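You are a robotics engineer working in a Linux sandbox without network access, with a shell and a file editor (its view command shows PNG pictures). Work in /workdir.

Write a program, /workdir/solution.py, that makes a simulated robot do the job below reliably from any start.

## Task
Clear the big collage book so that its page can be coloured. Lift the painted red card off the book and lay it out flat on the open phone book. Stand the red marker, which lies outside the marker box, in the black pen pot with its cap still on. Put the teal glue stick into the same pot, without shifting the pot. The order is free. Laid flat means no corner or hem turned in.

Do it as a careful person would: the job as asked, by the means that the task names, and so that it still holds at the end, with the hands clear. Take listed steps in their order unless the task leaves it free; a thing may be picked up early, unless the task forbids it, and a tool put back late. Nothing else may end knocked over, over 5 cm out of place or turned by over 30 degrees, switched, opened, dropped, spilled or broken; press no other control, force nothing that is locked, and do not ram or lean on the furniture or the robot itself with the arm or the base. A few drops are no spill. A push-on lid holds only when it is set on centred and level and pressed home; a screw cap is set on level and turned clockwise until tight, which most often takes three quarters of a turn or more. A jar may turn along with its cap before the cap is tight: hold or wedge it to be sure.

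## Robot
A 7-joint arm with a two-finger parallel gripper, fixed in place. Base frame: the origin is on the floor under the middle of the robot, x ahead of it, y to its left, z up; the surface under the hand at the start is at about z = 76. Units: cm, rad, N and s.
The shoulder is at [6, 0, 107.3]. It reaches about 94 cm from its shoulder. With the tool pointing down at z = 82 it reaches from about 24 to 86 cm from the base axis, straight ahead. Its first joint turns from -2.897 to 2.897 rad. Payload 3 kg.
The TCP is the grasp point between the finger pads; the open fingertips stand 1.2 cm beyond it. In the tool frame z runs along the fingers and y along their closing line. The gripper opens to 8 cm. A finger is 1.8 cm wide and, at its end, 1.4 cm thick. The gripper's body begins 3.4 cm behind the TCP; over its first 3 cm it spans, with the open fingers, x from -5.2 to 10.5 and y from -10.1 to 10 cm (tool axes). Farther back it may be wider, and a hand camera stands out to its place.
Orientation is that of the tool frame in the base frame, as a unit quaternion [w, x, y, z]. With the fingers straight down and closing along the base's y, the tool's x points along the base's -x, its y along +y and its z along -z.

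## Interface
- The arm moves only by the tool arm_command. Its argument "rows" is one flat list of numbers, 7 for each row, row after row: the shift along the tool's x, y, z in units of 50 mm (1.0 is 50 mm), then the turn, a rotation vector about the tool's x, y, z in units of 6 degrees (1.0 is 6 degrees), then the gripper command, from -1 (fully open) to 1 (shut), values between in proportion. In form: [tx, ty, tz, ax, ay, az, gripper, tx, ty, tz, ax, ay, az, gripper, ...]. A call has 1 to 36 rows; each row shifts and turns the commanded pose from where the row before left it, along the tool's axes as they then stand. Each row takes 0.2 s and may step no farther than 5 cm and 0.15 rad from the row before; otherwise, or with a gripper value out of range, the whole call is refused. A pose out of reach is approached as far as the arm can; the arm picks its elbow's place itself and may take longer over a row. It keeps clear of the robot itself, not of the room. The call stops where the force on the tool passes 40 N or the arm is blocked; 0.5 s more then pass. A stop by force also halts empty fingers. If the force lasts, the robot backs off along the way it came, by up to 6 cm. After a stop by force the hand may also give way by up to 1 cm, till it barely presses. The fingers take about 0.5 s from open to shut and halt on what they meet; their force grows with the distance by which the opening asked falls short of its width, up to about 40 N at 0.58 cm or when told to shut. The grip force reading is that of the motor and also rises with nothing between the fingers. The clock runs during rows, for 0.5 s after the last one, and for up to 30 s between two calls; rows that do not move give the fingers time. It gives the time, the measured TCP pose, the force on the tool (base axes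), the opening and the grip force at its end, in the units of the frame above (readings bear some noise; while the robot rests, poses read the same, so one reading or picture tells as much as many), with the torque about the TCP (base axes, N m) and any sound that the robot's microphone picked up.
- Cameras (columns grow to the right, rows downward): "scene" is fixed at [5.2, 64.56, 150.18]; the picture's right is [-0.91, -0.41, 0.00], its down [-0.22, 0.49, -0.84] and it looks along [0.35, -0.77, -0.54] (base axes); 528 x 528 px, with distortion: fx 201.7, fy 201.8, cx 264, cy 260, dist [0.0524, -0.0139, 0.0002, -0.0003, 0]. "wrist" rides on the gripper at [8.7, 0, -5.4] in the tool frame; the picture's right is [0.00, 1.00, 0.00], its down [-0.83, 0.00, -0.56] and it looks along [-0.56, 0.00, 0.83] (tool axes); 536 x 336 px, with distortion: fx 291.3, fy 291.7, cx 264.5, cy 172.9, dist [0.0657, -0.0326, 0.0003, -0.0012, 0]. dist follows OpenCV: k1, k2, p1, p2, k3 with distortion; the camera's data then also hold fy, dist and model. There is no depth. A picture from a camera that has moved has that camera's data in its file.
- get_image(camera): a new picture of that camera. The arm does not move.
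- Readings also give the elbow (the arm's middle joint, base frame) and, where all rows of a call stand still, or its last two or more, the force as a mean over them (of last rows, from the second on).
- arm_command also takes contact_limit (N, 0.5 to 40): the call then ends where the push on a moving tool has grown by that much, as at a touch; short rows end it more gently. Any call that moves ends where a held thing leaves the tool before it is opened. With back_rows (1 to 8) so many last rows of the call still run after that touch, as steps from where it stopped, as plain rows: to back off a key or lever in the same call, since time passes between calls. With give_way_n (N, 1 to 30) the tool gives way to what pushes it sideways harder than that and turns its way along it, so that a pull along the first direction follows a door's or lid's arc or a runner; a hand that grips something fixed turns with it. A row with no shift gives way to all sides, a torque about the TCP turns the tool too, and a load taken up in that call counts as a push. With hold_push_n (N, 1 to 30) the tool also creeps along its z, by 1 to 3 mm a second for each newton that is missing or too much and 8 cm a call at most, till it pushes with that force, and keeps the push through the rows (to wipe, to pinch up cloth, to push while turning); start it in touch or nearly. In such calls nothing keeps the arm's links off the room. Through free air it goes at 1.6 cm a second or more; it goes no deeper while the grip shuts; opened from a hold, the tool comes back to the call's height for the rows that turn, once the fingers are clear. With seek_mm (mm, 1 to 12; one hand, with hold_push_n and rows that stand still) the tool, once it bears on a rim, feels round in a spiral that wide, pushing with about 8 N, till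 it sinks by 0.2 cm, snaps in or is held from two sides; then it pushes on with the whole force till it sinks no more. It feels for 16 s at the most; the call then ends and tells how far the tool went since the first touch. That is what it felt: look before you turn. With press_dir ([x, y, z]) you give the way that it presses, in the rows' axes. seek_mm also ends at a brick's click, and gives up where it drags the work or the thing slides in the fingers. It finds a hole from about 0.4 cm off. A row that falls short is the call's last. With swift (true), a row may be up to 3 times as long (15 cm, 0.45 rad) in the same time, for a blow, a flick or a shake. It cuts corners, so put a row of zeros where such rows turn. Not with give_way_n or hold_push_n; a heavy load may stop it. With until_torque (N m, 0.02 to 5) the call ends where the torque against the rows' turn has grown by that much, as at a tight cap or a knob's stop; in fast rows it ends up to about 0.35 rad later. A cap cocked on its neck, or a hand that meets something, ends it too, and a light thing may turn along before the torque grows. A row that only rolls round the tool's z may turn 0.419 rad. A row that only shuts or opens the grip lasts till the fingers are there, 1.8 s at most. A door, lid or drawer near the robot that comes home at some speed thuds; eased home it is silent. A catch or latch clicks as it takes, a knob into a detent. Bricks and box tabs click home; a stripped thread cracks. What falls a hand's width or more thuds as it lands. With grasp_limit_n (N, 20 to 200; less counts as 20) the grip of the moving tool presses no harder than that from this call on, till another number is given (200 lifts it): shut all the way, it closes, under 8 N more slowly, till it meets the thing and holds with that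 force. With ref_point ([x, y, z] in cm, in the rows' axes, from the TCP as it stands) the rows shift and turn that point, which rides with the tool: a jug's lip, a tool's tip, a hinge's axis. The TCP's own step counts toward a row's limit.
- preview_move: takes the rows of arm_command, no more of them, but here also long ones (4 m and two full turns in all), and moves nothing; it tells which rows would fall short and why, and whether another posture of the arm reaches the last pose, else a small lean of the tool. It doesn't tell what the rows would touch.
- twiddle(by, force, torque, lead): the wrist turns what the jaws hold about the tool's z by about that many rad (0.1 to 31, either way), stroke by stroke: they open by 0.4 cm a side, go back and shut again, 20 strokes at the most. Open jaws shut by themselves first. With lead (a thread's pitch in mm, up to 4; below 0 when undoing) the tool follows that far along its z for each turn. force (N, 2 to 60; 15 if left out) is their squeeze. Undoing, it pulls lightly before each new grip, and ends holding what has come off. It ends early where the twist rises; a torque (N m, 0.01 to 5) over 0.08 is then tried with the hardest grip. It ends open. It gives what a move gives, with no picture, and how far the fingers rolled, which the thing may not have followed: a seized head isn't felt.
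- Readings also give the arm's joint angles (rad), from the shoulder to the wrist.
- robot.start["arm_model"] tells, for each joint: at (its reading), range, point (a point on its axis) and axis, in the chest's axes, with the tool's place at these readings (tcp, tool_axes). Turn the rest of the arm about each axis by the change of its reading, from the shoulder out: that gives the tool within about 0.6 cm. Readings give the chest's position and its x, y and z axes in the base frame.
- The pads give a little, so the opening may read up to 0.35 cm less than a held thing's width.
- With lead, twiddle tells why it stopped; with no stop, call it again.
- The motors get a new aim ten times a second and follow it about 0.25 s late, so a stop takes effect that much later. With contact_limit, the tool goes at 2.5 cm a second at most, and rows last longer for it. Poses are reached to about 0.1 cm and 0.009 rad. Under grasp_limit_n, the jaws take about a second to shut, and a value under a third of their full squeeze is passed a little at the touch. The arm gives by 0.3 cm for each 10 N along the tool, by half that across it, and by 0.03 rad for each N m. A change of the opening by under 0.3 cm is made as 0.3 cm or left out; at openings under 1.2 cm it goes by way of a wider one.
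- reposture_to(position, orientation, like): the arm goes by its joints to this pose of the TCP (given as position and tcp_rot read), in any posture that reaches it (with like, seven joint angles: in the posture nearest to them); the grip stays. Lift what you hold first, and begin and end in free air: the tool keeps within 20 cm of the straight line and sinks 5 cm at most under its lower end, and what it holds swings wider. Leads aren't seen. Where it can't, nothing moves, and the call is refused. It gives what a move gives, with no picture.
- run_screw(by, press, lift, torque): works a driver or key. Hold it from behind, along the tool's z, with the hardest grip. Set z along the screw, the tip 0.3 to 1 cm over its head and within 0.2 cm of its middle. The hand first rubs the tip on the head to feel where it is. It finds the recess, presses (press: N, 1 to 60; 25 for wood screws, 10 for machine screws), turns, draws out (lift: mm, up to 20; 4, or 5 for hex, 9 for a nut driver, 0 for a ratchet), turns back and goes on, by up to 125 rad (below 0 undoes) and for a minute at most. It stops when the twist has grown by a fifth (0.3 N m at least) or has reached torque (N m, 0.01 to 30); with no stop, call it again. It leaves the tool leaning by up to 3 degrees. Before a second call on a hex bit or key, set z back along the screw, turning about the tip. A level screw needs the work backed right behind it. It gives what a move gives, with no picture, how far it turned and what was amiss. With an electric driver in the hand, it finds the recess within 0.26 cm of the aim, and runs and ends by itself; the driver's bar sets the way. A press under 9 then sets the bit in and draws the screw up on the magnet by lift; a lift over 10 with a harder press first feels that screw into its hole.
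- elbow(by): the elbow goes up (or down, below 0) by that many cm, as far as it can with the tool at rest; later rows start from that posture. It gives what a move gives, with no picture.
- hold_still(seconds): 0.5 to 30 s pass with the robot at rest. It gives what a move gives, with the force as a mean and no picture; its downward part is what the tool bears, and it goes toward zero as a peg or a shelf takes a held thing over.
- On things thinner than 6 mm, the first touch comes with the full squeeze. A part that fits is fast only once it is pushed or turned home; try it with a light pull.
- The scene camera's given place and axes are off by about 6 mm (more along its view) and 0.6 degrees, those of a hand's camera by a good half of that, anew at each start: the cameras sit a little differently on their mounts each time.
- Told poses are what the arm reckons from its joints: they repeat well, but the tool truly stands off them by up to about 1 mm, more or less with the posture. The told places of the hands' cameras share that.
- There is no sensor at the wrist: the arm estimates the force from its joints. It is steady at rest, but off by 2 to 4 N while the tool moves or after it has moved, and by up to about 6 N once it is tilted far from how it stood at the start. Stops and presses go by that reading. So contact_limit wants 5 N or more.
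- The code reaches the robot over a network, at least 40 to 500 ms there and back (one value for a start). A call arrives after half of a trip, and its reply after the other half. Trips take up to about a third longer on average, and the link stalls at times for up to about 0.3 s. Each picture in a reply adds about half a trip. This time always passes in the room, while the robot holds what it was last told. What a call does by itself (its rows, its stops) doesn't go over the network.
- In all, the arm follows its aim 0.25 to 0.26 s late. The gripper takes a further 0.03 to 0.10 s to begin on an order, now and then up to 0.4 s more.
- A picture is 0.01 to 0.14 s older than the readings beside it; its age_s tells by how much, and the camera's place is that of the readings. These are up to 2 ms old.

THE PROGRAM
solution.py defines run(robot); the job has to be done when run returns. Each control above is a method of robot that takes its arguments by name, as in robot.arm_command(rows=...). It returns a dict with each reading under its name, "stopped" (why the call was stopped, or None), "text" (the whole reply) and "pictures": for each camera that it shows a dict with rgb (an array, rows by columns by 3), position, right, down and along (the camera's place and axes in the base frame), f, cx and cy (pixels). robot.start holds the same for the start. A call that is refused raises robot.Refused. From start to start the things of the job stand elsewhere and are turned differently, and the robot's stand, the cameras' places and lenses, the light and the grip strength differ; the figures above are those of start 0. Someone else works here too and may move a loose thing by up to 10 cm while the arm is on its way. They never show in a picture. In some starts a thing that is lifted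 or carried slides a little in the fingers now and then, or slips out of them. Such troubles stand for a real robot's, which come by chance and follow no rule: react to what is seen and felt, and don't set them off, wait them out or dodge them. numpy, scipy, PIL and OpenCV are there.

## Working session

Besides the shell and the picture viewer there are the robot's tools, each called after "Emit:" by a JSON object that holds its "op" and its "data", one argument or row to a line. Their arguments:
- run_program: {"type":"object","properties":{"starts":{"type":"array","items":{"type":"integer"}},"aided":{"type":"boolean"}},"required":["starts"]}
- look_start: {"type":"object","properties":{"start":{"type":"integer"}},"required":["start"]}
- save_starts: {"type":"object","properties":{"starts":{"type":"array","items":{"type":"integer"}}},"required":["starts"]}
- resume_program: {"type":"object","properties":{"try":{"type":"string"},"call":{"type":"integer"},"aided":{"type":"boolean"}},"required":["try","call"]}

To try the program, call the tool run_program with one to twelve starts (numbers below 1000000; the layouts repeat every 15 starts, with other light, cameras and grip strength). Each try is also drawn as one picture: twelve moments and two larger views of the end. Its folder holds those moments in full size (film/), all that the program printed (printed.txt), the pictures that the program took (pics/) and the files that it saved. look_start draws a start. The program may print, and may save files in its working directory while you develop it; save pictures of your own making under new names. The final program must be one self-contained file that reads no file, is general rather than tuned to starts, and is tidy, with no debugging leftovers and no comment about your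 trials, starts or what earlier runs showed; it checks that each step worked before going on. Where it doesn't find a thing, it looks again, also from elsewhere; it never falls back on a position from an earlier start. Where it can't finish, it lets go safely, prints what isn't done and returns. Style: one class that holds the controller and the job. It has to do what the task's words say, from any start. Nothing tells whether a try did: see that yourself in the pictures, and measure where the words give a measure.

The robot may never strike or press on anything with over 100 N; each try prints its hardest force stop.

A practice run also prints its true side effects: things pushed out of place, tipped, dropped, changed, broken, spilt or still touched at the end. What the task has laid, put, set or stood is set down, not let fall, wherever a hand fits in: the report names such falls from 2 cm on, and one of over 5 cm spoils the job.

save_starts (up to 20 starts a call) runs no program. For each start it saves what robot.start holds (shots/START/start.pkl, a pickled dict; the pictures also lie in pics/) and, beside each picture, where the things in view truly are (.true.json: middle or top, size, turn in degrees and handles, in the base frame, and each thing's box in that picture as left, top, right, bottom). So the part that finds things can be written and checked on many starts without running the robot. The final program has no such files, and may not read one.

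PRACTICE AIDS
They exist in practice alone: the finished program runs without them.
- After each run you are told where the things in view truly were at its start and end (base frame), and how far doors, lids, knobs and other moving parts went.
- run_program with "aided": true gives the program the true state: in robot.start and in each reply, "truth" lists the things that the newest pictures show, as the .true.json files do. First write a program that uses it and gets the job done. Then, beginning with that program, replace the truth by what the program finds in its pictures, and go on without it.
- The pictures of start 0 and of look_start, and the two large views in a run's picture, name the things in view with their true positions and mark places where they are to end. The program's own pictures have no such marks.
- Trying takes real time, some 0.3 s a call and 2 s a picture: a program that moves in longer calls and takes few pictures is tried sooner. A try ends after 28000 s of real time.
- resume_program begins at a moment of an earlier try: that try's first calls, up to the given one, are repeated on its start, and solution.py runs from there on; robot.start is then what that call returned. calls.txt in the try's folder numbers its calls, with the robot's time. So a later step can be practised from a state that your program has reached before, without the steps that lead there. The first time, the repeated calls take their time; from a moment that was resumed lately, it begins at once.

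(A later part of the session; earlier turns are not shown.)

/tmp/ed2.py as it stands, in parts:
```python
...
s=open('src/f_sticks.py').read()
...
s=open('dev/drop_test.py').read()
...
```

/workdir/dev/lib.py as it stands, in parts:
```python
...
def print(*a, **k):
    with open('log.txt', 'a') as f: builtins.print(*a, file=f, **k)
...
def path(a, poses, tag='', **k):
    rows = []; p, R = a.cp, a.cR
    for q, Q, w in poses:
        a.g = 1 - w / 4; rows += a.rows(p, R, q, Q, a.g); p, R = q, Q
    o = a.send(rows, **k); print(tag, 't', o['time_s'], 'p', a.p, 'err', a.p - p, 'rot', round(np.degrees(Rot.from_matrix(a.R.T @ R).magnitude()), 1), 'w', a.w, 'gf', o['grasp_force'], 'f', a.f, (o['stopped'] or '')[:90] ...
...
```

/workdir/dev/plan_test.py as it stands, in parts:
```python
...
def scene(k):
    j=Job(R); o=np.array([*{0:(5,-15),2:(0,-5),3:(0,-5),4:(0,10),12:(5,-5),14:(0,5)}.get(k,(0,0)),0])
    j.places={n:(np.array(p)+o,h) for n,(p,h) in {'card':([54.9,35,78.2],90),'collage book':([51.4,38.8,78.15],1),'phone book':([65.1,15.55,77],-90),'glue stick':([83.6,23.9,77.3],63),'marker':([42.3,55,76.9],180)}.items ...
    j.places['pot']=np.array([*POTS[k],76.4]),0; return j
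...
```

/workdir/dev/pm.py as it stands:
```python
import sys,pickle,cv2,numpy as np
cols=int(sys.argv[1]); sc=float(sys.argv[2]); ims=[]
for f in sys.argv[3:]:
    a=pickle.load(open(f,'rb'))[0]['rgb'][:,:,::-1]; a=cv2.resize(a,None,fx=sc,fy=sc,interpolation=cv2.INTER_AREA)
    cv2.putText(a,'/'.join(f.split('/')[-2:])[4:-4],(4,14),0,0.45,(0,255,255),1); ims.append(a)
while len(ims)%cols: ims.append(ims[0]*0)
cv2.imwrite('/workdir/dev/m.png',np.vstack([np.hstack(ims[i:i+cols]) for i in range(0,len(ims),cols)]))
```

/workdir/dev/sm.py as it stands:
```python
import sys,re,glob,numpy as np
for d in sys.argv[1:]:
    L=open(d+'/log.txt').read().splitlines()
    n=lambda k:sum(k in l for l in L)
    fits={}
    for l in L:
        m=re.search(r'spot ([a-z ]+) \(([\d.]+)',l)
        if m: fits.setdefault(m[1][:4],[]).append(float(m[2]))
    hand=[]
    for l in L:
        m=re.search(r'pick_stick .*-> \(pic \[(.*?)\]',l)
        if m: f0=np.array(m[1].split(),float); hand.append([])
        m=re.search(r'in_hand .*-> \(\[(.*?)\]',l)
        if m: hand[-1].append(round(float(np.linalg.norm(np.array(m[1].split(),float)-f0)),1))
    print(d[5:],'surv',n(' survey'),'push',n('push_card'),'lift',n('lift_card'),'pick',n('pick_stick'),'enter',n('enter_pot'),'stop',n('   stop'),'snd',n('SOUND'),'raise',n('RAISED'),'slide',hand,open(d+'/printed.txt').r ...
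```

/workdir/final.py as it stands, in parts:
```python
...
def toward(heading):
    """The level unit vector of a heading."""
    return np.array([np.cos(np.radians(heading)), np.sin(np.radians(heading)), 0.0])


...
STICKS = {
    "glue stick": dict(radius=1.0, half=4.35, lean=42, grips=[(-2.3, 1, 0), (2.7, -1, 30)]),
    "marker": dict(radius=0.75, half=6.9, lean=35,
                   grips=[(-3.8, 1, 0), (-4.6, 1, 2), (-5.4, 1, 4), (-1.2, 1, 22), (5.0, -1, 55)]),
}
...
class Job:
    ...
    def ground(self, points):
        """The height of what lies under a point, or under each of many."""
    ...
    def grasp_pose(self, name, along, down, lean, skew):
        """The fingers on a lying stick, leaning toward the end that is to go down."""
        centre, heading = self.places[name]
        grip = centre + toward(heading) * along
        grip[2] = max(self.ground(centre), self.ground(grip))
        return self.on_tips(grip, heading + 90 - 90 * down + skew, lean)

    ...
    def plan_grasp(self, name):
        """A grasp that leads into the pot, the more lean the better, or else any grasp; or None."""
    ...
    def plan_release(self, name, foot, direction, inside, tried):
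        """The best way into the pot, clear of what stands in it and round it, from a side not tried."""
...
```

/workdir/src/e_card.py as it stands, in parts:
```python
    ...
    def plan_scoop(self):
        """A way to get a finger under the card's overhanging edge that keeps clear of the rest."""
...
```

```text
truly, at the end (base frame, cm): painted red card middle [69.8, 9.5, 77.1], its own corners [[79.9, 16.4, 77.0], [59.9, 16.7, 77.0], [59.7, 2.5, 77.0], [79.7, 2.2, 77.0]], 100% lying open; open phone book top [70.1, 9.6, 77.0], turned -90.0 degrees; red marker middle [45.5, 17.3, 82.4], turned 112.0 degrees; pot top [45.8, 15.8, 76.4], turned 27.0 degrees; teal glue stick middle [45.6, 15.5, 80.9], turned 74.0 degrees; pen pot middle [45.8, 15.8, 80.9], turned 27.0 degrees; knob of the teal glue stick middle [45.5, 15.5, 84.6], turned to 180.0 degrees (shut 0.0, open 720.0); cap of the red marker middle [43.1, 17.7, 86.9], turned 112.0 degrees; top page of the phone book middle [70.1, 9.6, 77.0], its own corners [[56.4, 19.1, 77.0], [56.1, 0.4, 77.0], [83.8, 0.1, 77.0], [84.1, 18.7, 77.0]], 100% lying open; old phone book middle [70.5, 10.5, 77.0], turned -90.0 degrees; torn snippet of cream paper middle [71.9, 2.6, 77.0], its own corners [[71.2, 3.4, 77.0], [71.0, 2.3, 77.0], [72.6, 1.9, 77.0], [72.9, 3.0, 77.0]], 100% lying open; striped paper tape middle [64.5, -2.7, 76.7], turned -90.0 degrees; quilt page of the glue book middle [70.6, 33.7, 78.1], turned to -0.0 degrees (shut 0.0, open 180.0); second page of the glue book middle [70.6, 33.7, 78.0], turned to -0.0 degrees (shut 0.0, open 180.0); third page of the glue book middle [70.6, 33.7, 77.9], turned to -0.0 degrees (shut 0.0, open 180.0); cap of the teal glue stick middle [45.6, 15.6, 77.6],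 turned 74.0 degrees
truly, parts that move: tuck flap of the marker box turns from 0 (shut) to 90 (open) degrees: 94 at the start, 94 to 94 on the way, 94 at the end; quilt page of the glue book turns from 0 (shut) to 180 (open) degrees: -0 at the start, -0 to -0 on the way, -0 at the end; second page of the glue book turns from 0 (shut) to 180 (open) degrees: -0 at the start, -0 to -0 on the way, -0 at the end; third page of the glue book turns from 0 (shut) to 180 (open) degrees: -0 at the start, -0 to -0 on the way, -0 at the end; lid of the marker box turns from 0 (shut) to 180 (open) degrees: 74 at the start, 74 to 74.1 on the way, 74.1 at the end; front half of the glue book turns from 180 (shut) to 0 (open) degrees: -0 at the start, -0 to -0 on the way, -0 at the end; knob of the teal glue stick turns from 0 (shut) to 720 (open) degrees: 180 at the start, 180 to 180 on the way, 180 at the end; knob of the plum glue stick turns from 0 (shut) to 720 (open) degrees: 180 at the start, 180 to 180 on the way, 180 at the end

start 88: the program ran to its end; ended at 265 s after 139 calls; force stops 0; side effects: none; picture: runs/032_start88/film.png
truly, at the start (base frame, cm): painted red card middle [65.0, 38.2, 78.2], its own corners [[57.9, 48.1, 78.1], [58.0, 28.1, 78.1], [72.2, 28.3, 78.1], [72.0, 48.2, 78.1]], 100% lying open; open phone book top [65.1, 14.6, 77.0], turned -90.0 degrees; red marker middle [42.0, 55.0, 76.9], turned -87.0 degrees; pot top [30.3, 19.2, 76.4], turned 54.0 degrees; teal glue stick middle [83.6, 23.8, 77.3], turned 153.0 degrees; pen pot middle [30.3, 19.2, 80.9], turned 54.0 degrees; cap of the green marker middle [52.6, 50.9, 79.0], turned -179.0 degrees; tuck flap of the marker box middle [61.0, 46.2, 78.8],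 turned to 94.0 degrees (shut 0.0, open 90.0); cap of the blue marker middle [54.4, 51.0, 79.0], turned 0.0 degrees; quilt page of the glue book middle [65.7, 38.7, 78.1], turned to -0.0 degrees (shut 0.0, open 180.0); second page of the glue book middle [65.7, 38.7, 78.0], turned to -0.0 degrees (shut 0.0, open 180.0); third page of the glue book middle [65.7, 38.7, 77.9], turned to -0.0 degrees (shut 0.0, open 180.0); cap of the orange marker middle [56.2, 51.0, 79.0], turned 1.0 degrees; big glue book middle [66.3, 38.7, 77.1], turned -90.0 degrees; cap of the purple marker middle [58.2, 51.0, 79.0], turned -179.0 degrees; lid of the marker box middle [61.0, 47.9, 78.4], turned to 74.0 degrees (shut 0.0, open 180.0)
truly, at the end (base frame, cm): painted red card middle [64.8, 14.2, 77.1], its own corners [[74.9, 21.1, 77.0], [54.9, 21.4, 77.0], [54.8, 7.2, 77.0], [74.7, 6.9, 77.0]], 100% lying open; open phone book top [65.1, 14.6, 77.0], turned -90.0 degrees; red marker middle [30.4, 17.2, 82.9], turned 112.0 degrees; pot top [30.3, 19.2, 76.4], turned 54.0 degrees; pen pot middle [30.3, 19.2, 80.9], turned 54.0 degrees; top page of the phone book middle [65.1, 14.6, 77.0], its own corners [[51.4, 24.0, 77.0], [51.1, 5.4, 77.0], [78.8, 5.1, 77.0], [79.1, 23.7, 77.0]], 100% lying open; old phone book middle [65.5, 15.5, 77.0], turned -90.0 degrees; striped paper tape middle [59.5, 2.3, 76.7], turned -90.0 degrees; quilt page of the glue book middle [65.6, 38.6, 78.1], turned to -0.0 degrees (shut 0.0, open 180.0); second page of the glue book middle [65.6, 38.6, 78.0], turned to -0.0 degrees (shut 0.0, open 180.0); third page of the glue book middle [65.6, 38.6, 77.9], turned to -0.0 degrees (shut 0.0, open 180.0); green cutting mat middle [69.8, 35.0, 76.1], turned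 -90.0 degrees; big glue book middle [66.2, 38.7, 77.1], turned -90.0 degrees; cap of the red marker middle [30.4, 17.2, 88.0], turned 112.0 degrees; tuck flap of the marker box middle [60.9, 46.2, 78.8], turned to 94.0 degrees (shut 0.0, open 90.0); blue paper tape middle [76.0, -2.0, 76.7], turned -90.0 degrees
truly, parts that move: tuck flap of the marker box turns from 0 (shut) to 90 (open) degrees: 94 at the start, 94 to 94 on the way, 94 at the end; quilt page of the glue book turns from 0 (shut) to 180 (open) degrees: -0 at the start, -0 to -0 on the way, -0 at the end; second page of the glue book turns from 0 (shut) to 180 (open) degrees: -0 at the start, -0 to -0 on the way, -0 at the end; third page of the glue book turns from 0 (shut) to 180 (open) degrees: -0 at the start, -0 to -0 on the way, -0 at the end; lid of the marker box turns from 0 (shut) to 180 (open) degrees: 74 at the start, 74 to 74.1 on the way, 74.1 at the end; front half of the glue book turns from 180 (shut) to 0 (open) degrees: -0 at the start, -0 to -0 on the way, -0 at the end; knob of the teal glue stick turns from 0 (shut) to 720 (open) degrees: 180 at the start, 180 to 180.2 on the way, 180.2 at the end; knob of the plum glue stick turns from 0 (shut) to 720 (open) degrees: 180 at the start, 180 to 180 on the way, 180 at the end

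start 89: the program ran to its end; ended at 294 s after 134 calls; force stops 0; side effects: none; picture: runs/032_start89/film.png
truly, at the start (base frame, cm): painted red card middle [65.0, 43.2, 78.2], its own corners [[57.9, 53.1, 78.1], [58.0, 33.1, 78.1], [72.2, 33.3, 78.1], [72.0, 53.2, 78.1]], 100% lying open; open phone book top [65.1, 19.6, 77.0], turned -90.0 degrees; red marker middle [42.0, 60.0, 76.9], turned -87.0 degrees; teal glue stick middle [83.6, 28.8, 77.3], turned 153.0 degrees; pen pot middle [39.7, 27.4, 80.9], turned -144.0 degrees
truly, at the end (base frame, cm): painted red card middle [65.1, 19.1, 77.1], its own corners [[75.1, 26.1, 77.0], [55.2, 26.2, 77.0], [55.1, 12.1, 77.0], [75.1, 12.0, 77.0]], 100% lying open; open phone book top [65.1, 19.6, 77.0], turned -90.0 degrees; red marker middle [38.3, 25.8, 82.9], turned 68.0 degrees; pot top [39.7, 27.4, 76.4], turned -144.0 degrees; teal glue stick middle [39.3, 28.2, 80.9], turned 93.0 degrees; pen pot middle [39.7, 27.4, 80.9], turned -144.0 degrees; cap of the red marker middle [38.3, 25.8, 88.0], turned 68.0 degrees; top page of the phone book middle [65.1, 19.6, 77.0], its own corners [[51.4, 29.0, 77.0], [51.1, 10.4, 77.0], [78.8, 10.1, 77.0], [79.1, 28.7, 77.0]], 100% lying open; old phone book middle [65.5, 20.5, 77.0], turned -90.0 degrees; knob of the teal glue stick middle [38.8, 29.7, 84.2], turned to 180.0 degrees (shut 0.0, open 720.0); striped paper tape middle [59.5, 7.3, 76.7], turned -90.0 degrees; quilt page of the glue book middle [65.6, 43.7, 78.1], turned to -0.0 degrees (shut 0.0, open 180.0); second page of the glue book middle [65.6, 43.7, 78.0], turned to -0.0 degrees (shut 0.0, open 180.0); third page of the glue book middle [65.6, 43.7, 77.9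], turned to -0.0 degrees (shut 0.0, open 180.0); green cutting mat middle [69.8, 40.0, 76.1], turned -90.0 degrees; big glue book middle [66.3, 43.7, 77.1], turned -90.0 degrees
truly, parts that move: quilt page of the glue book turns from 0 (shut) to 180 (open) degrees: -0 at the start, -0 to -0 on the way, -0 at the end; second page of the glue book turns from 0 (shut) to 180 (open) degrees: -0 at the start, -0 to -0 on the way, -0 at the end; third page of the glue book turns from 0 (shut) to 180 (open) degrees: -0 at the start, -0 to -0 on the way, -0 at the end; tuck flap of the marker box turns from 0 (shut) to 90 (open) degrees: 94 at the start, 94 to 94 on the way, 94 at the end; lid of the marker box turns from 0 (shut) to 180 (open) degrees: 74 at the start, 74 to 74.1 on the way, 74.1 at the end; knob of the teal glue stick turns from 0 (shut) to 720 (open) degrees: 180 at the start, 180 to 180 on the way, 180 at the end; knob of the plum glue stick turns from 0 (shut) to 720 (open) degrees: 180 at the start, 180 to 180 on the way, 180 at the end

start 90: the program ran to its end; ended at 258 s after 139 calls; force stops 0; side effects: none; picture: runs/032_start90/film.png
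truly, at the start (base frame, cm): painted red card middle [70.0, 23.2, 78.2], its own corners [[62.8, 33.1, 78.1], [63.0, 13.1, 78.1], [77.2, 13.3, 78.1], [77.0, 33.2, 78.1]], 100% lying open; open phone book top [70.1, -0.4, 77.0], turned -90.0 degrees; red marker middle [47.0, 40.0, 76.9], turned -87.0 degrees; pot top [32.3, 12.5, 76.4], turned -88.0 degrees; teal glue stick middle [88.6, 8.8, 77.3], turned 153.0 degrees; pen pot middle [32.3, 12.5, 80.9], turned -88.0 degrees; striped paper tape middle [64.5, -12.7, 76.7], turned -90.0 degrees; top page of the phone book middle [70.1, -0.5, 77.0], its own corners [[56.4, 9.0, 77.0], [56.1, -9.6, 77.0], [83.8, -10.0, 77.0], [84.1, 8.7, 77.0]], 100% lying open; old phone book middle [70.5, 0.5, 77.0], turned -90.0 degrees; torn snippet of cream paper middle [71.9, -7.4, 77.0], its own corners [[71.2, -6.6, 77.0], [71.0, -7.7, 77.0], [72.6, -8.1, 77.0], [72.9, -7.0, 77.0]], 100% lying open
truly, at the end (base frame, cm): painted red card middle [70.0, -0.4, 77.1], its own corners [[80.0, 6.7, 77.0], [60.0, 6.8, 77.0], [59.9, -7.4, 77.0], [79.9, -7.5, 77.0]], 100% lying open; open phone book top [70.1, -0.4, 77.0], turned -90.0 degrees; red marker middle [31.1, 14.0, 82.9], turned -127.0 degrees; pot top [32.3, 12.5, 76.4], turned -88.0 degrees; pen pot middle [32.3, 12.5, 80.9], turned -88.0 degrees; top page of the phone book middle [70.1, -0.5, 77.0], its own corners [[56.4, 9.0, 77.0], [56.1, -9.6, 77.0], [83.8, -10.0, 77.0], [84.1, 8.7, 77.0]], 100% lying open; old phone book middle [70.5, 0.5, 77.0], turned -90.0 degrees; torn snippet of cream paper middle [71.9, -7.4, 77.0], its own corners [[71.2, -6.6, 77.0], [71.0, -7.7, 77.0], [72.6, -8.1, 77.0], [72.9, -7.0, 77.0]], 100% lying open; quilt page of the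 glue book middle [70.6, 23.6, 78.1], turned to -0.0 degrees (shut 0.0, open 180.0); second page of the glue book middle [70.6, 23.6, 78.0], turned to -0.0 degrees (shut 0.0, open 180.0); third page of the glue book middle [70.6, 23.6, 77.9], turned to -0.0 degrees (shut 0.0, open 180.0); striped paper tape middle [64.5, -12.7, 76.7], turned -90.0 degrees; green cutting mat middle [74.8, 20.0, 76.1], turned -90.0 degrees; big glue book middle [71.2, 23.7, 77.1], turned -90.0 degrees; tuck flap of the marker box middle [66.0, 31.2, 78.8], turned to 94.0 degrees (shut 0.0, open 90.0); lid of the marker box middle [66.0, 32.9, 78.4], turned to 74.1 degrees (shut 0.0, open 180.0)
truly, parts that move: tuck flap of the marker box turns from 0 (shut) to 90 (open) degrees: 94 at the start, 94 to 94 on the way, 94 at the end; lid of the marker box turns from 0 (shut) to 180 (open) degrees: 74 at the start, 74 to 74.1 on the way, 74.1 at the end; quilt page of the glue book turns from 0 (shut) to 180 (open) degrees: -0 at the start, -0 to -0 on the way, -0 at the end; second page of the glue book turns from 0 (shut) to 180 (open) degrees: -0 at the start, -0 to -0 on the way, -0 at the end; third page of the glue book turns from 0 (shut) to 180 (open) degrees: -0 at the start, -0 to -0 on the way, -0 at the end; knob of the teal glue stick turns from 0 (shut) to 720 (open) degrees: 180 at the start, 180 to 180 on the way, 180 at the end; stapler arm turns from 0 (shut) to 7 (open) degrees: -0 at the start, -0 to -0 on the way, -0 at the end; knob of the plum glue stick turns from 0 (shut) to 720 (open) degrees: 180 at the start, 180 to 180 on the way, 180 at the end

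start 91: the program ran to its end; ended at 247 s after 137 calls; force stops 0; side effects: none; picture: runs/032_start91/film.png
truly, at the start (base frame, cm): painted red card middle [65.0, 38.2, 78.2], its own corners [[57.8, 48.1, 78.1], [58.0, 28.1, 78.1], [72.2, 28.3, 78.1], [72.0, 48.3, 78.1]], 100% lying open; open phone book top [65.1, 14.6, 77.0], turned -90.0 degrees; red marker middle [41.9, 55.0, 76.9], turned -87.0 degrees; pot top [36.4, 29.1, 76.4], turned -146.0 degrees; teal glue stick middle [83.6, 23.8, 77.3], turned 153.0 degrees; pen pot middle [36.4, 29.1, 80.9], turned -146.0 degrees; striped paper tape middle [59.5, 2.3, 76.7], turned -90.0 degrees; torn snippet of cream paper middle [66.9, 7.6, 77.0], its own corners [[66.2, 8.4, 77.0], [66.0, 7.3, 77.0], [67.6, 6.9, 77.0], [67.9, 8.0, 77.0]], 100% lying open; top page of the phone book middle [65.1, 14.6, 77.0], its own corners [[51.4, 24.1, 77.0], [51.1, 5.4, 77.0], [78.8, 5.1, 77.0], [79.1, 23.7, 77.0]], 100% lying open; blue paper tape middle [76.0, -2.0, 76.7], turned -90.0 degrees; old phone book middle [65.5, 15.5, 77.0], turned -90.0 degrees; stapler arm middle [78.9, -15.0, 79.7], turned to -0.0 degrees (shut 0.0, open 7.0); wine-red stapler middle [79.0, -15.0, 77.8], turned -90.0 degrees; rubber brayer middle [59.4, -33.0, 77.2], turned -90.0 degrees; roller of the brayer middle [67.0, -33.0, 77.6], turned to 0.0 degrees (shut 0.0, open 360.0)
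truly, at the end (base frame, cm): painted red card middle [64.7, 14.7, 77.1], its own corners [[75.2, 20.9, 77.0], [55.3, 22.5, 77.0], [54.2, 8.4, 77.0], [74.1, 6.8, 77.0]], 100% lying open; open phone book top [65.1, 14.6, 77.0], turned -90.0 degrees; red marker middle [35.0, 28.5, 82.4], turned -106.0 degrees; pot top [36.4, 29.1, 76.4], turned -145.0 degrees; teal glue stick middle [36.7, 28.8, 80.9], turned 95.0 degrees; pen pot middle [36.4, 29.1, 80.9], turned -145.0 degrees; top page of the phone book middle [65.1, 14.6, 77.0], its own corners [[51.4, 24.1, 77.0], [51.1, 5.4, 77.0], [78.8, 5.1, 77.0], [79.1, 23.7, 77.0]], 100% lying open; old phone book middle [65.5, 15.5, 77.0], turned -90.0 degrees; torn snippet of cream paper middle [66.8, 7.4, 77.0], its own corners [[66.1, 8.2, 77.0], [65.8, 7.1, 77.0], [67.4, 6.6, 77.0], [67.8, 7.7, 77.0]], 100% lying open; cap of the red marker middle [35.0, 26.1, 86.9], turned -106.0 degrees; quilt page of the glue book middle [65.6, 38.7, 78.1], turned to -0.0 degrees (shut 0.0, open 180.0); second page of the glue book middle [65.6, 38.7, 78.0], turned to -0.0 degrees (shut 0.0, open 180.0); third page of the glue book middle [65.6, 38.7, 77.9], turned to -0.0 degrees (shut 0.0, open 180.0); striped paper tape middle [59.5, 2.3, 76.7], turned -90.0 degrees; green cutting mat middle [69.8, 35.0, 76.1], turned -90.0 degrees; big glue book middle [66.2, 38.7, 77.1], turned -90.0 degrees
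truly, parts that move: stapler arm turns from 0 (shut) to 7 (open) degrees: -0 at the start, -0 to -0 on the way, -0 at the end; roller of the brayer turns from 0 (shut) to 360 (open) degrees: 0 at the start, 0 to 0 on the way, 0 at the end; quilt page of the glue book turns from 0 (shut) to 180 (open) degrees: -0 at the start, -0 to -0 on the way, -0 at the end; second page of the glue book turns from 0 (shut) to 180 (open) degrees: -0 at the start, -0 to -0 on the way, -0 at the end; third page of the glue book turns from 0 (shut) to 180 (open) degrees: -0 at the start, -0 to -0 on the way, -0 at the end; tuck flap of the marker box turns from 0 (shut) to 90 (open) degrees: 94 at the start, 94 to 94 on the way, 94 at the end; lid of the marker box turns from 0 (shut) to 180 (open) degrees: 74 at the start, 74 to 74.1 on the way, 74.1 at the end; knob of the teal glue stick turns from 0 (shut) to 720 (open) degrees: 180 at the start, 180 to 180 on the way, 180 at the end

start 92: the program ran to its end; ended at 268 s after 137 calls; force stops 0; side effects: none; picture: runs/032_start92/film.png
truly, at the start (base frame, cm): painted red card middle [65.0, 33.2, 78.2], its own corners [[57.9, 43.1, 78.1], [58.0, 23.1, 78.1], [72.2, 23.3, 78.1], [72.0, 43.2, 78.1]], 100% lying open; open phone book top [65.1, 9.6, 77.0], turned -90.0 degrees; red marker middle [42.0, 50.0, 76.9], turned -87.0 degrees; pot top [27.3, 40.0, 76.4], turned -16.0 degrees; teal glue stick middle [83.6, 18.8, 77.3], turned 153.0 degrees; pen pot middle [27.3, 40.0, 80.9], turned -16.0 degrees; cap of the green marker middle [52.6, 45.9, 79.0], turned -179.0 degrees; cap of the blue marker middle [54.4, 46.0, 79.0], turned 0.0 degrees; cap of the orange marker middle [56.2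, 46.0, 79.0], turned 1.0 degrees; cap of the red marker middle [47.1, 50.0, 77.1], turned -87.0 degrees; cap of the purple marker middle [58.2, 46.0, 79.0], turned -179.0 degrees; tuck flap of the marker box middle [61.0, 41.2, 78.8], turned to 94.0 degrees (shut 0.0, open 90.0); green marker middle [52.5, 51.0, 78.9], turned -179.0 degrees; cap of the brown marker middle [60.0, 46.1, 79.0], turned 0.0 degrees; lid of the marker box middle [61.0, 42.9, 78.4], turned to 74.0 degrees (shut 0.0, open 180.0); blue marker middle [54.3, 51.1, 79.0], turned 0.0 degrees
truly, at the end (base frame, cm): painted red card middle [65.1, 9.3, 77.1], its own corners [[75.2, 16.2, 77.0], [55.3, 16.6, 77.0], [55.0, 2.4, 77.0], [75.0, 2.0, 77.0]], 100% lying open; open phone book top [65.1, 9.6, 77.0], turned -90.0 degrees; red marker middle [27.7, 42.0, 82.7], turned 128.0 degrees; teal glue stick middle [26.7, 40.5, 80.8], turned 105.0 degrees; pen pot middle [27.3, 40.0, 80.9], turned -16.0 degrees; top page of the phone book middle [65.1, 9.6, 77.0], its own corners [[51.4, 19.0, 77.0], [51.1, 0.4, 77.0], [78.8, 0.1, 77.0], [79.1, 18.7, 77.0]], 100% lying open; old phone book middle [65.5, 10.5, 77.0], turned -90.0 degrees; quilt page of the glue book middle [65.6, 33.7, 78.1], turned to -0.0 degrees (shut 0.0, open 180.0); second page of the glue book middle [65.6, 33.7, 78.0], turned to -0.0 degrees (shut 0.0, open 180.0); third page of the glue book middle [65.6, 33.7, 77.9], turned to -0.0 degrees (shut 0.0, open 180.0); striped paper tape middle [59.5, -2.7, 76.7], turned -90.0 degrees; green cutting mat middle [69.8, 30.0, 76.1], turned -90.0 degrees; big glue book middle [66.3, 33.7, 77.1], turned -90.0 degrees; tuck flap of the marker box middle [61.0, 41.2, 78.8], turned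 to 94.0 degrees (shut 0.0, open 90.0); blue paper tape middle [76.0, -7.0, 76.7], turned -90.0 degrees; lid of the marker box middle [61.0, 42.9, 78.4], turned to 74.1 degrees (shut 0.0, open 180.0)
truly, parts that move: tuck flap of the marker box turns from 0 (shut) to 90 (open) degrees: 94 at the start, 94 to 94 on the way, 94 at the end; lid of the marker box turns from 0 (shut) to 180 (open) degrees: 74 at the start, 74 to 74.1 on the way, 74.1 at the end; quilt page of the glue book turns from 0 (shut) to 180 (open) degrees: -0 at the start, -0 to -0 on the way, -0 at the end; second page of the glue book turns from 0 (shut) to 180 (open) degrees: -0 at the start, -0 to -0 on the way, -0 at the end; third page of the glue book turns from 0 (shut) to 180 (open) degrees: -0 at the start, -0 to -0 on the way, -0 at the end; knob of the teal glue stick turns from 0 (shut) to 720 (open) degrees: 180 at the start, 180 to 180 on the way, 180 at the end; knob of the plum glue stick turns from 0 (shut) to 720 (open) degrees: 180 at the start, 180 to 180 on the way, 180 at the end

start 93: the program ran to its end; ended at 249 s after 143 calls; force stops 0; side effects: none; picture: runs/032_start93/film.png
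truly, at the start (base frame, cm): painted red card middle [65.0, 33.2, 78.2], its own corners [[57.8, 43.1, 78.1], [58.0, 23.1, 78.1], [72.2, 23.3, 78.1], [72.0, 43.3, 78.1]], 100% lying open; open phone book top [65.1, 9.6, 77.0], turned -90.0 degrees; red marker middle [41.9, 50.0, 76.9], turned -87.0 degrees; teal glue stick middle [83.6, 18.8, 77.3], turned 153.0 degrees; pen pot middle [31.1, 18.4, 80.9], turned 54.0 degrees; striped paper tape middle [59.5, -2.7, 76.7], turned -90.0 degrees; top page of the phone book middle [65.1, 9.6, 77.0], its own corners [[51.4, 19.1, 77.0], [51.1, 0.4, 77.0], [78.8, 0.1, 77.0], [79.1, 18.7, 77.0]], 100% lying open; old phone book middle [65.5, 10.5, 77.0], turned -90.0 degrees; torn snippet of cream paper middle [66.9, 2.6, 77.0], its own corners [[66.2, 3.4, 77.0], [66.0, 2.3, 77.0], [67.6, 1.9, 77.0], [67.9, 3.0, 77.0]], 100% lying open
truly, at the end (base frame, cm): painted red card middle [64.8, 9.4, 77.1], its own corners [[74.9, 16.4, 77.0], [54.9, 16.6, 77.0], [54.8, 2.4, 77.0], [74.8, 2.2, 77.0]], 100% lying open; open phone book top [65.1, 9.6, 77.0], turned -90.0 degrees; red marker middle [33.0, 18.1, 82.9], turned 98.0 degrees; teal glue stick middle [31.1, 18.4, 80.9], turned 138.0 degrees; pen pot middle [31.1, 18.4, 80.9], turned 54.0 degrees; top page of the phone book middle [65.1, 9.6, 77.0], its own corners [[51.4, 19.1, 77.0], [51.1, 0.4, 77.0], [78.8, 0.1, 77.0], [79.1, 18.7, 77.0]], 100% lying open; old phone book middle [65.5, 10.5, 77.0], turned -90.0 degrees; torn snippet of cream paper middle [66.9, 2.6, 77.0], its own corners [[66.2, 3.3, 77.0], [66.0, 2.1, 77.0], [67.7, 1.9, 77.0], [67.8, 3.0, 77.0]], 100% lying open; quilt page of the glue book middle [65.6, 33.7, 78.1], turned to -0.0 degrees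 (shut 0.0, open 180.0); second page of the glue book middle [65.6, 33.7, 78.0], turned to -0.0 degrees (shut 0.0, open 180.0); third page of the glue book middle [65.6, 33.7, 77.9], turned to -0.0 degrees (shut 0.0, open 180.0); green cutting mat middle [69.8, 30.0, 76.1], turned -90.0 degrees; striped paper tape middle [59.5, -2.7, 76.7], turned -90.0 degrees; big glue book middle [66.3, 33.7, 77.1], turned -90.0 degrees; cap of the red marker middle [33.0, 18.1, 88.0], turned 98.0 degrees; tuck flap of the marker box middle [61.0, 41.2, 78.8], turned to 94.0 degrees (shut 0.0, open 90.0)
truly, parts that move: quilt page of the glue book turns from 0 (shut) to 180 (open) degrees: -0 at the start, -0 to -0 on the way, -0 at the end; second page of the glue book turns from 0 (shut) to 180 (open) degrees: -0 at the start, -0 to -0 on the way, -0 at the end; third page of the glue book turns from 0 (shut) to 180 (open) degrees: -0 at the start, -0 to -0 on the way, -0 at the end; tuck flap of the marker box turns from 0 (shut) to 90 (open) degrees: 94 at the start, 94 to 94 on the way, 94 at the end; lid of the marker box turns from 0 (shut) to 180 (open) degrees: 74 at the start, 74 to 74.1 on the way, 74.1 at the end; knob of the teal glue stick turns from 0 (shut) to 720 (open) degrees: 180 at the start, 180 to 180 on the way, 180 at the end; knob of the plum glue stick turns from 0 (shut) to 720 (open) degrees: 180 at the start, 180 to 180 on the way, 180 at the end

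start 94: the program ran to its end; ended at 296 s after 134 calls; force stops 0; side effects: none; picture: runs/032_start94/film.png
truly, at the start (base frame, cm): painted red card middle [65.0, 48.2, 78.2], its own corners [[57.9, 58.1, 78.1], [58.0, 38.1, 78.1], [72.2, 38.3, 78.1], [72.0, 58.2, 78.1]], 100% lying open; open phone book top [65.1, 24.6, 77.0], turned -90.0 degrees; red marker middle [42.0, 65.0, 76.9], turned -87.0 degrees; pot top [28.1, 29.7, 76.4], turned 25.0 degrees; teal glue stick middle [83.6, 33.8, 77.3], turned 153.0 degrees; pen pot middle [28.1, 29.7, 80.9], turned 25.0 degrees
truly, at the end (base frame, cm): painted red card middle [65.0, 24.3, 77.1], its own corners [[75.1, 31.3, 77.0], [55.1, 31.4, 77.0], [55.0, 17.3, 77.0], [75.0, 17.1, 77.0]], 100% lying open; open phone book top [65.1, 24.6, 77.0], turned -90.0 degrees; red marker middle [26.2, 29.5, 82.7], turned 95.0 degrees; pot top [28.1, 29.7, 76.4], turned 25.0 degrees; teal glue stick middle [27.8, 30.3, 80.8], turned 125.0 degrees; pen pot middle [28.1, 29.7, 80.9], turned 25.0 degrees; top page of the phone book middle [65.1, 24.6, 77.0], its own corners [[51.4, 34.0, 77.0], [51.1, 15.4, 77.0], [78.8, 15.1, 77.0], [79.1, 33.7, 77.0]], 100% lying open; old phone book middle [65.5, 25.5, 77.0], turned -90.0 degrees; striped paper tape middle [59.5, 12.3, 76.7], turned -90.0 degrees; quilt page of the glue book middle [65.6, 48.7, 78.1], turned to -0.0 degrees (shut 0.0, open 180.0); second page of the glue book middle [65.6, 48.7, 78.0], turned to -0.0 degrees (shut 0.0, open 180.0); third page of the glue book middle [65.6, 48.7, 77.9], turned to -0.0 degrees (shut 0.0, open 180.0); green cutting mat middle [69.8, 45.0, 76.1], turned -90.0 degrees; big glue book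 middle [66.3, 48.7, 77.1], turned -90.0 degrees; blue paper tape middle [76.0, 8.0, 76.7], turned -90.0 degrees; tuck flap of the marker box middle [61.0, 56.2, 78.8], turned to 94.0 degrees (shut 0.0, open 90.0)
truly, parts that move: tuck flap of the marker box turns from 0 (shut) to 90 (open) degrees: 94 at the start, 94 to 94 on the way, 94 at the end; quilt page of the glue book turns from 0 (shut) to 180 (open) degrees: -0 at the start, -0 to -0 on the way, -0 at the end; second page of the glue book turns from 0 (shut) to 180 (open) degrees: -0 at the start, -0 to -0 on the way, -0 at the end; third page of the glue book turns from 0 (shut) to 180 (open) degrees: -0 at the start, -0 to -0 on the way, -0 at the end; lid of the marker box turns from 0 (shut) to 180 (open) degrees: 74 at the start, 74 to 74.1 on the way, 74.1 at the end; front half of the glue book turns from 180 (shut) to 0 (open) degrees: -0 at the start, -0 to -0 on the way, -0 at the end; knob of the teal glue stick turns from 0 (shut) to 720 (open) degrees: 180 at the start, 180 to 180.7 on the way, 180.7 at the end; knob of the plum glue stick turns from 0 (shut) to 720 (open) degrees: 180 at the start, 180 to 180 on the way, 180 at the end

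start 95: the program ran to its end; ended at 256 s after 133 calls; force stops 0; side effects: none; picture: runs/032_start95/film.png
truly, at the start (base frame, cm): painted red card middle [65.0, 38.2, 78.2], its own corners [[57.9, 48.1, 78.1], [58.0, 28.1, 78.1], [72.2, 28.3, 78.1], [72.0, 48.2, 78.1]], 100% lying open; open phone book top [65.1, 14.6, 77.0], turned -90.0 degrees; red marker middle [42.0, 55.0, 76.9], turned -87.0 degrees; teal glue stick middle [83.6, 23.8, 77.3], turned 153.0 degrees; pen pot middle [36.9, 39.6, 80.9], turned -145.0 degrees
truly, at the end (base frame, cm): painted red card middle [64.9, 14.1, 77.1], its own corners [[74.5, 21.6, 77.0], [54.5, 20.6, 77.0], [55.2, 6.5, 77.0], [75.2, 7.5, 77.0]], 100% lying open; open phone book top [65.1, 14.6, 77.0], turned -90.0 degrees; red marker middle [35.4, 38.2, 82.9], turned 67.0 degrees; teal glue stick middle [36.4, 40.2, 80.8], turned 108.0 degrees; pen pot middle [36.9, 39.6, 80.9], turned -145.0 degrees; top page of the phone book middle [65.1, 14.6, 77.0], its own corners [[51.4, 24.0, 77.0], [51.1, 5.4, 77.0], [78.8, 5.1, 77.0], [79.1, 23.7, 77.0]], 100% lying open; old phone book middle [65.5, 15.5, 77.0], turned -90.0 degrees; striped paper tape middle [59.5, 2.3, 76.7], turned -90.0 degrees; quilt page of the glue book middle [65.6, 38.6, 78.1], turned to -0.0 degrees (shut 0.0, open 180.0); second page of the glue book middle [65.6, 38.6, 78.0], turned to -0.0 degrees (shut 0.0, open 180.0); third page of the glue book middle [65.6, 38.6, 77.9], turned to -0.0 degrees (shut 0.0, open 180.0); green cutting mat middle [69.8, 35.0, 76.1], turned -90.0 degrees; big glue book middle [66.3, 38.7, 77.1], turned -90.0 degrees; cap of the red marker middle [35.4, 38.2, 88.0],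 turned 67.0 degrees; tuck flap of the marker box middle [61.0, 46.2, 78.8], turned to 94.0 degrees (shut 0.0, open 90.0); blue paper tape middle [76.0, -2.0, 76.7], turned -90.0 degrees
truly, parts that move: quilt page of the glue book turns from 0 (shut) to 180 (open) degrees: -0 at the start, -0 to -0 on the way, -0 at the end; second page of the glue book turns from 0 (shut) to 180 (open) degrees: -0 at the start, -0 to -0 on the way, -0 at the end; third page of the glue book turns from 0 (shut) to 180 (open) degrees: -0 at the start, -0 to -0 on the way, -0 at the end; tuck flap of the marker box turns from 0 (shut) to 90 (open) degrees: 94 at the start, 94 to 94 on the way, 94 at the end; lid of the marker box turns from 0 (shut) to 180 (open) degrees: 74 at the start, 74 to 74.1 on the way, 74.1 at the end; knob of the teal glue stick turns from 0 (shut) to 720 (open) degrees: 180 at the start, 180 to 181.1 on the way, 181.1 at the end; knob of the plum glue stick turns from 0 (shut) to 720 (open) degrees: 180 at the start, 180 to 180 on the way, 180 at the end
```

```bash
cd /workdir; python3 dev/sm.py runs/032_*; for s in 88 90; do ls runs/032_start$s/p*.pkl | tail -3; done | xargs python3 dev/pm.py 3 0.8
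```

```text
032_start84 surv 3 push 1 lift 1 pick 2 enter 2 stop 3 snd 0 raise 0 slide [[0.1, 0.1], [0.1, 0.1]] 
032_start85 surv 3 push 1 lift 1 pick 2 enter 2 stop 3 snd 0 raise 0 slide [[0.2, 0.7], [0.2, 0.1]] 
032_start86 surv 3 push 1 lift 1 pick 2 enter 2 stop 3 snd 0 raise 0 slide [[0.6, 0.5], [0.0, 0.1]] 
032_start87 surv 3 push 1 lift 1 pick 2 enter 2 stop 3 snd 0 raise 0 slide [[0.0, 0.4], [0.0, 0.1]] 
032_start88 surv 3 push 1 lift 1 pick 2 enter 2 stop 4 snd 0 raise 0 slide [[0.2, 0.1], [0.0, 0.1]] 
032_start89 surv 3 push 1 lift 1 pick 2 enter 2 stop 3 snd 0 raise 0 slide [[0.2, 0.6], [0.0, 0.0]] 
032_start90 surv 3 push 1 lift 1 pick 2 enter 2 stop 3 snd 0 raise 0 slide [[0.1, 0.5], [0.2, 0.1]] 
032_start91 surv 3 push 1 lift 1 pick 2 enter 2 stop 3 snd 0 raise 0 slide [[0.6, 0.8], [0.0, 0.5]] 
032_start92 surv 3 push 1 lift 1 pick 2 enter 2 stop 3 snd 0 raise 0 slide [[0.5, 0.3], [0.0, 0.2]] 
032_start93 surv 3 push 1 lift 1 pick 2 enter 2 stop 3 snd 0 raise 0 slide [[0.2, 0.5], [0.0, 0.2]] 
032_start94 surv 3 push 1 lift 1 pick 2 enter 2 stop 3 snd 0 raise 0 slide [[0.2, 0.1], [0.2, 0.3]] 
032_start95 surv 3 push 1 lift 1 pick 2 enter 2 stop 4 snd 0 raise 0 slide [[0.1, 0.5], [0.2, 0.1]] 
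```

View /workdir/dev/m.png

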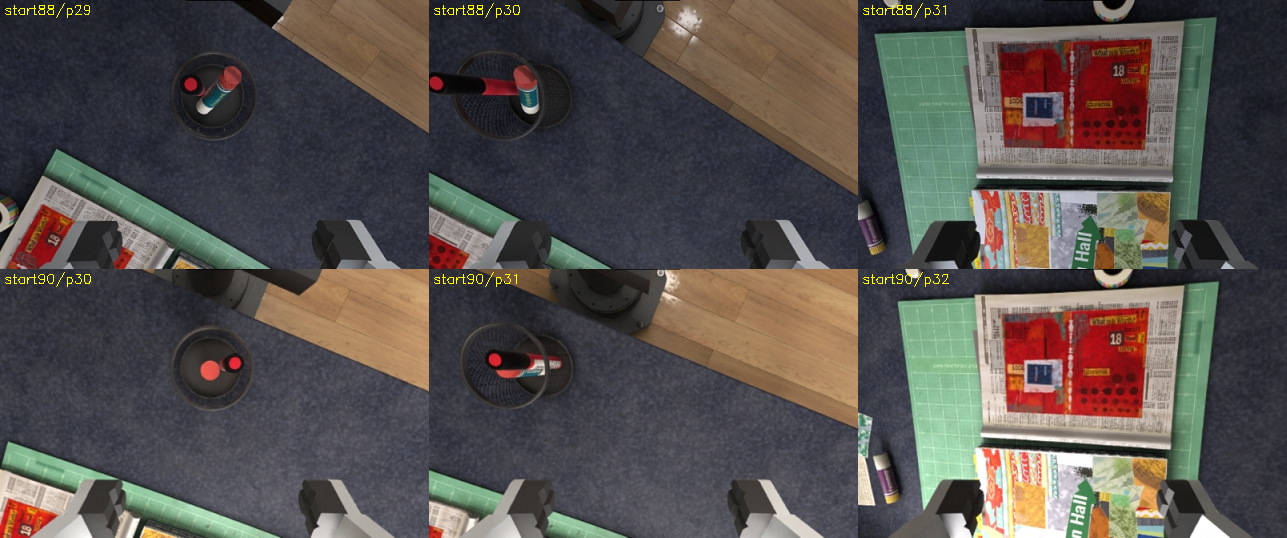

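```bash
cd /workdir; cat > dev/stress.py <<'E'
import sys,time; sys.path.insert(0,'/workdir/dev'); from plan_test import *
from multiprocessing import Pool
def one(i):
    rng=np.random.default_rng(i); j=scene(1)
    o=np.array([rng.choice([-5,0,0,5,5]),rng.choice(range(-15,16,5)),0.])
    p=np.array([rng.uniform(26,43),rng.uniform(15,49),76.4])
    j.places['pot']=p,0; j.places={n:(c+o,h) for n,(c,h) in j.places.items()}; out=[]
    try: out.append('scoop ok' if j.plan_scoop() else '')
    except RuntimeError: out.append('SCOOP')
    inside=None
    for n in STICKS:
        plan=j.plan_grasp(n)
        if not plan: out.append('NOGRASP '+n); continue
        g=plan[0]; P,Rm=j.grasp_pose(n,*g); cc,hh=j.places[n]; d=toward(hh+g[3])*g[1]; S=STICKS[n]
        foot=Rm.T@(np.array([*cc[:2],j.ground(cc)+S['radius']])+d*S['half']-P); d=Rm.T@d; j.places.pop(n)
        try:
            hd,P,Q,q=j.plan_release(n,foot,d,inside,[]); F=P+Q@foot; inside=np.linspace([*F[:2],77.2],[*F[:2],84.4],15)
            out.append(f'{g[0]:.1f}/{g[2]} drop {F[2]-76.4:.1f}')
        except RuntimeError: out.append(f'NORELEASE {n} {g}')
    return p[:2],o[:2],out
if __name__=='__main__':
    from collections import Counter
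    with Pool(2) as P: A=P.map(one,range(int(sys.argv[1])),2)
    for k in range(3): print(Counter(a[2][k] for a in A).most_common(14))
    for a in A:
        if any(s[:2].isupper() for s in a[2]): print(a[0],a[1],a[2])
E
time python3 dev/stress.py 200
```

```text
[('scoop ok', 192), ('SCOOP', 8)]
[('-2.3/42 drop 3.0', 151), ('-3.0/42 drop 1.7', 18), ('-3.0/30 drop 2.5', 13), ('NOGRASP glue stick', 13), ('-2.3/42 drop 3.1', 4), ('NORELEASE glue stick (-2.3, 1, 42, 0)', 1)]
[('-3.8/11 drop 0.5', 142), ('5.0/35 drop 0.3', 26), ('-1.2/5 drop 2.9', 14), ('NOGRASP marker', 2), ('-3.8/3 drop 0.8', 2), ('-3.8/3 drop 0.3', 2), ('-4.6/13 drop 0.3', 2), ('4.8/30 drop 0.3', 2), ('-3.8/13 drop 0.5', 1), ('5.0/3 drop 0.3', 1), ('-3.8/11 drop 0.3', 1), ('0.0/15 drop 3.9', 1), ('-5.4/5 drop 0.3', 1), ('-3.8/3 drop 0.7', 1)]
[34.69 48.19] [ 5. 15.] ['scoop ok', 'NOGRASP glue stick', 'NOGRASP marker']
[29.53 43.17] [ 5. 15.] ['scoop ok', 'NOGRASP glue stick', '5.0/3 drop 0.3']
[34.49 35.45] [ -5. -15.] ['SCOOP', '-2.3/42 drop 3.0', '-3.8/11 drop 0.5']
[40.54 42.57] [ 5. 15.] ['scoop ok', 'NOGRASP glue stick', '5.0/35 drop 0.3']
[39.05 19.28] [ 5. 15.] ['scoop ok', 'NOGRASP glue stick', '5.0/35 drop 0.3']
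[40.17 33.63] [ 5. 10.] ['SCOOP', '-3.0/42 drop 1.7', '-1.2/5 drop 2.9']
[26.46 16.86] [-5. -5.] ['scoop ok', 'NORELEASE glue stick (-2.3, 1, 42, 0)', '-3.8/11 drop 0.3']
[37.78 17.48] [ 5. 15.] ['scoop ok', 'NOGRASP glue stick', '5.0/35 drop 0.3']
[40.53 22.4 ] [ 5. 15.] ['scoop ok', 'NOGRASP glue stick', '5.0/35 drop 0.3']
[35.23 30.62] [ 5. 15.] ['scoop ok', 'NOGRASP glue stick', '5.0/35 drop 0.3']
[38.48 33.64] [ 5. 10.] ['SCOOP', '-3.0/42 drop 1.7', '-1.2/5 drop 2.9']
[39.36 47.95] [ 5. 10.] ['scoop ok', '-3.0/42 drop 1.7', 'NOGRASP marker']
[34.57 33.5 ] [ 5. 15.] ['scoop ok', 'NOGRASP glue stick', '5.0/35 drop 0.3']
[39.35 34.06] [5. 5.] ['SCOOP', '-3.0/30 drop 2.5', '-3.8/11 drop 0.5']
[39.3  36.52] [-5. 15.] ['SCOOP', '-2.3/42 drop 3.0', '-3.8/3 drop 0.8']
[35.25 18.77] [ 5. 15.] ['scoop ok', 'NOGRASP glue stick', '5.0/35 drop 0.3']
[39.24 35.23] [ 0. 15.] ['SCOOP', '-2.3/42 drop 3.0', '5.0/35 drop 0.3']
[37.04 34.52] [  5. -15.] ['SCOOP', '-2.3/42 drop 3.0', '-3.8/11 drop 0.5']
[41.69 34.98] [  0. -10.] ['SCOOP', '-2.3/42 drop 3.0', '-3.8/11 drop 0.5']
[41.99 47.68] [ 5. 15.] ['scoop ok', 'NOGRASP glue stick', '5.0/35 drop 0.3']
[41.34 38.42] [ 5. 15.] ['scoop ok', 'NOGRASP glue stick', '5.0/35 drop 0.3']
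[40.72 23.94] [ 5. 15.] ['scoop ok', 'NOGRASP glue stick', '5.0/35 drop 0.3']
[39.35 42.19] [ 5. 15.] ['scoop ok', 'NOGRASP glue stick', '4.8/15 drop 0.3']
real	4m21.356s
user	8m30.213s
sys	0m1.777s
```

```bash
cd /workdir; diff -r src dev/src_032 && echo "src same as run 032"; cat > dev/scoop_map.py <<'E'
import sys,time; sys.path.insert(0,'/workdir/dev'); from plan_test import *
from multiprocessing import Pool
def one(a):
    j=scene(1); j.places['pot']=np.array([*a,76.4]),0
    try: h=j.plan_scoop()[-1]; return '%5.1f/%-3d'%(h[0],h[1])
    except RuntimeError: return '    --   '
if __name__=='__main__':
    xs=range(30,44,2); ys=range(26,46,2)
    with Pool(2) as P: A=P.map(one,[(x,y) for y in ys for x in xs],2)
    print('   ',*['%9d'%x for x in xs])
    for i,y in enumerate(ys): print(y,' ',*A[i*len(xs):(i+1)*len(xs)])
E
time python3 dev/scoop_map.py; grep -h "plan_scoop" runs/032_*/log.txt | cut -c1-90
```

```text
src same as run 032
           30        32        34        36        38        40        42
26    -0.0/0     0.5/0     1.0/0     1.0/0     1.0/0     1.5/0     1.5/0  
28     1.0/0     2.5/0     3.0/0     3.0/0     3.0/0     3.5/0     3.5/0  
30     3.0/0     4.5/0     5.0/0     5.0/0     5.0/0     5.5/0     5.5/0  
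32     5.0/0     6.5/0     7.0/0     7.0/0     7.0/0     7.0/-7    7.0/-7 
34     7.0/0     6.5/-7    6.0/-14   6.5/-14     --        --        --   
36    -7.0/0    -6.5/7    -6.0/14   -6.5/14      --        --        --   
38    -5.0/0    -6.5/0    -7.0/0    -7.0/0    -7.0/0    -7.0/7    -7.0/7  
40    -3.0/0    -4.5/0    -5.0/0    -5.0/0    -5.0/0    -5.5/0    -5.5/0  
42    -1.0/0    -2.5/0    -3.0/0    -3.0/0    -3.0/0    -3.5/0    -3.5/0  
44    -0.0/0    -0.5/0    -1.0/0    -1.0/0    -1.0/0    -1.5/0    -1.5/0  
77s c41 p11 plan_scoop () -> (3.50 0 False 1.50 14.20) 
89s c41 p11 plan_scoop () -> (-0.00 0 False 0.00 14.20) 
87s c39 p11 plan_scoop () -> (-0.00 0 True 1.50 14.20) 
93s c39 p11 plan_scoop () -> (-0.00 0 False 0.50 14.20) 
79s c41 p11 plan_scoop () -> (-0.00 0 False 2.00 14.20) 
88s c40 p11 plan_scoop () -> (-0.00 0 False 1.50 14.20) 
73s c39 p11 plan_scoop () -> (-0.00 0 False 0.00 14.20) 
73s c41 p11 plan_scoop () -> (5.00 0 False 2.00 14.20) 
78s c41 p11 plan_scoop () -> (-0.00 0 False 1.00 14.20) 
72s c41 p11 plan_scoop () -> (-0.00 0 False 1.00 14.20) 
89s c40 p11 plan_scoop () -> (-0.00 0 False 1.00 14.20) 
77s c39 p11 plan_scoop () -> (-4.00 0 True 1.50 14.20) 
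real	0m7.204s
user	0m12.941s
sys	0m0.506s
```

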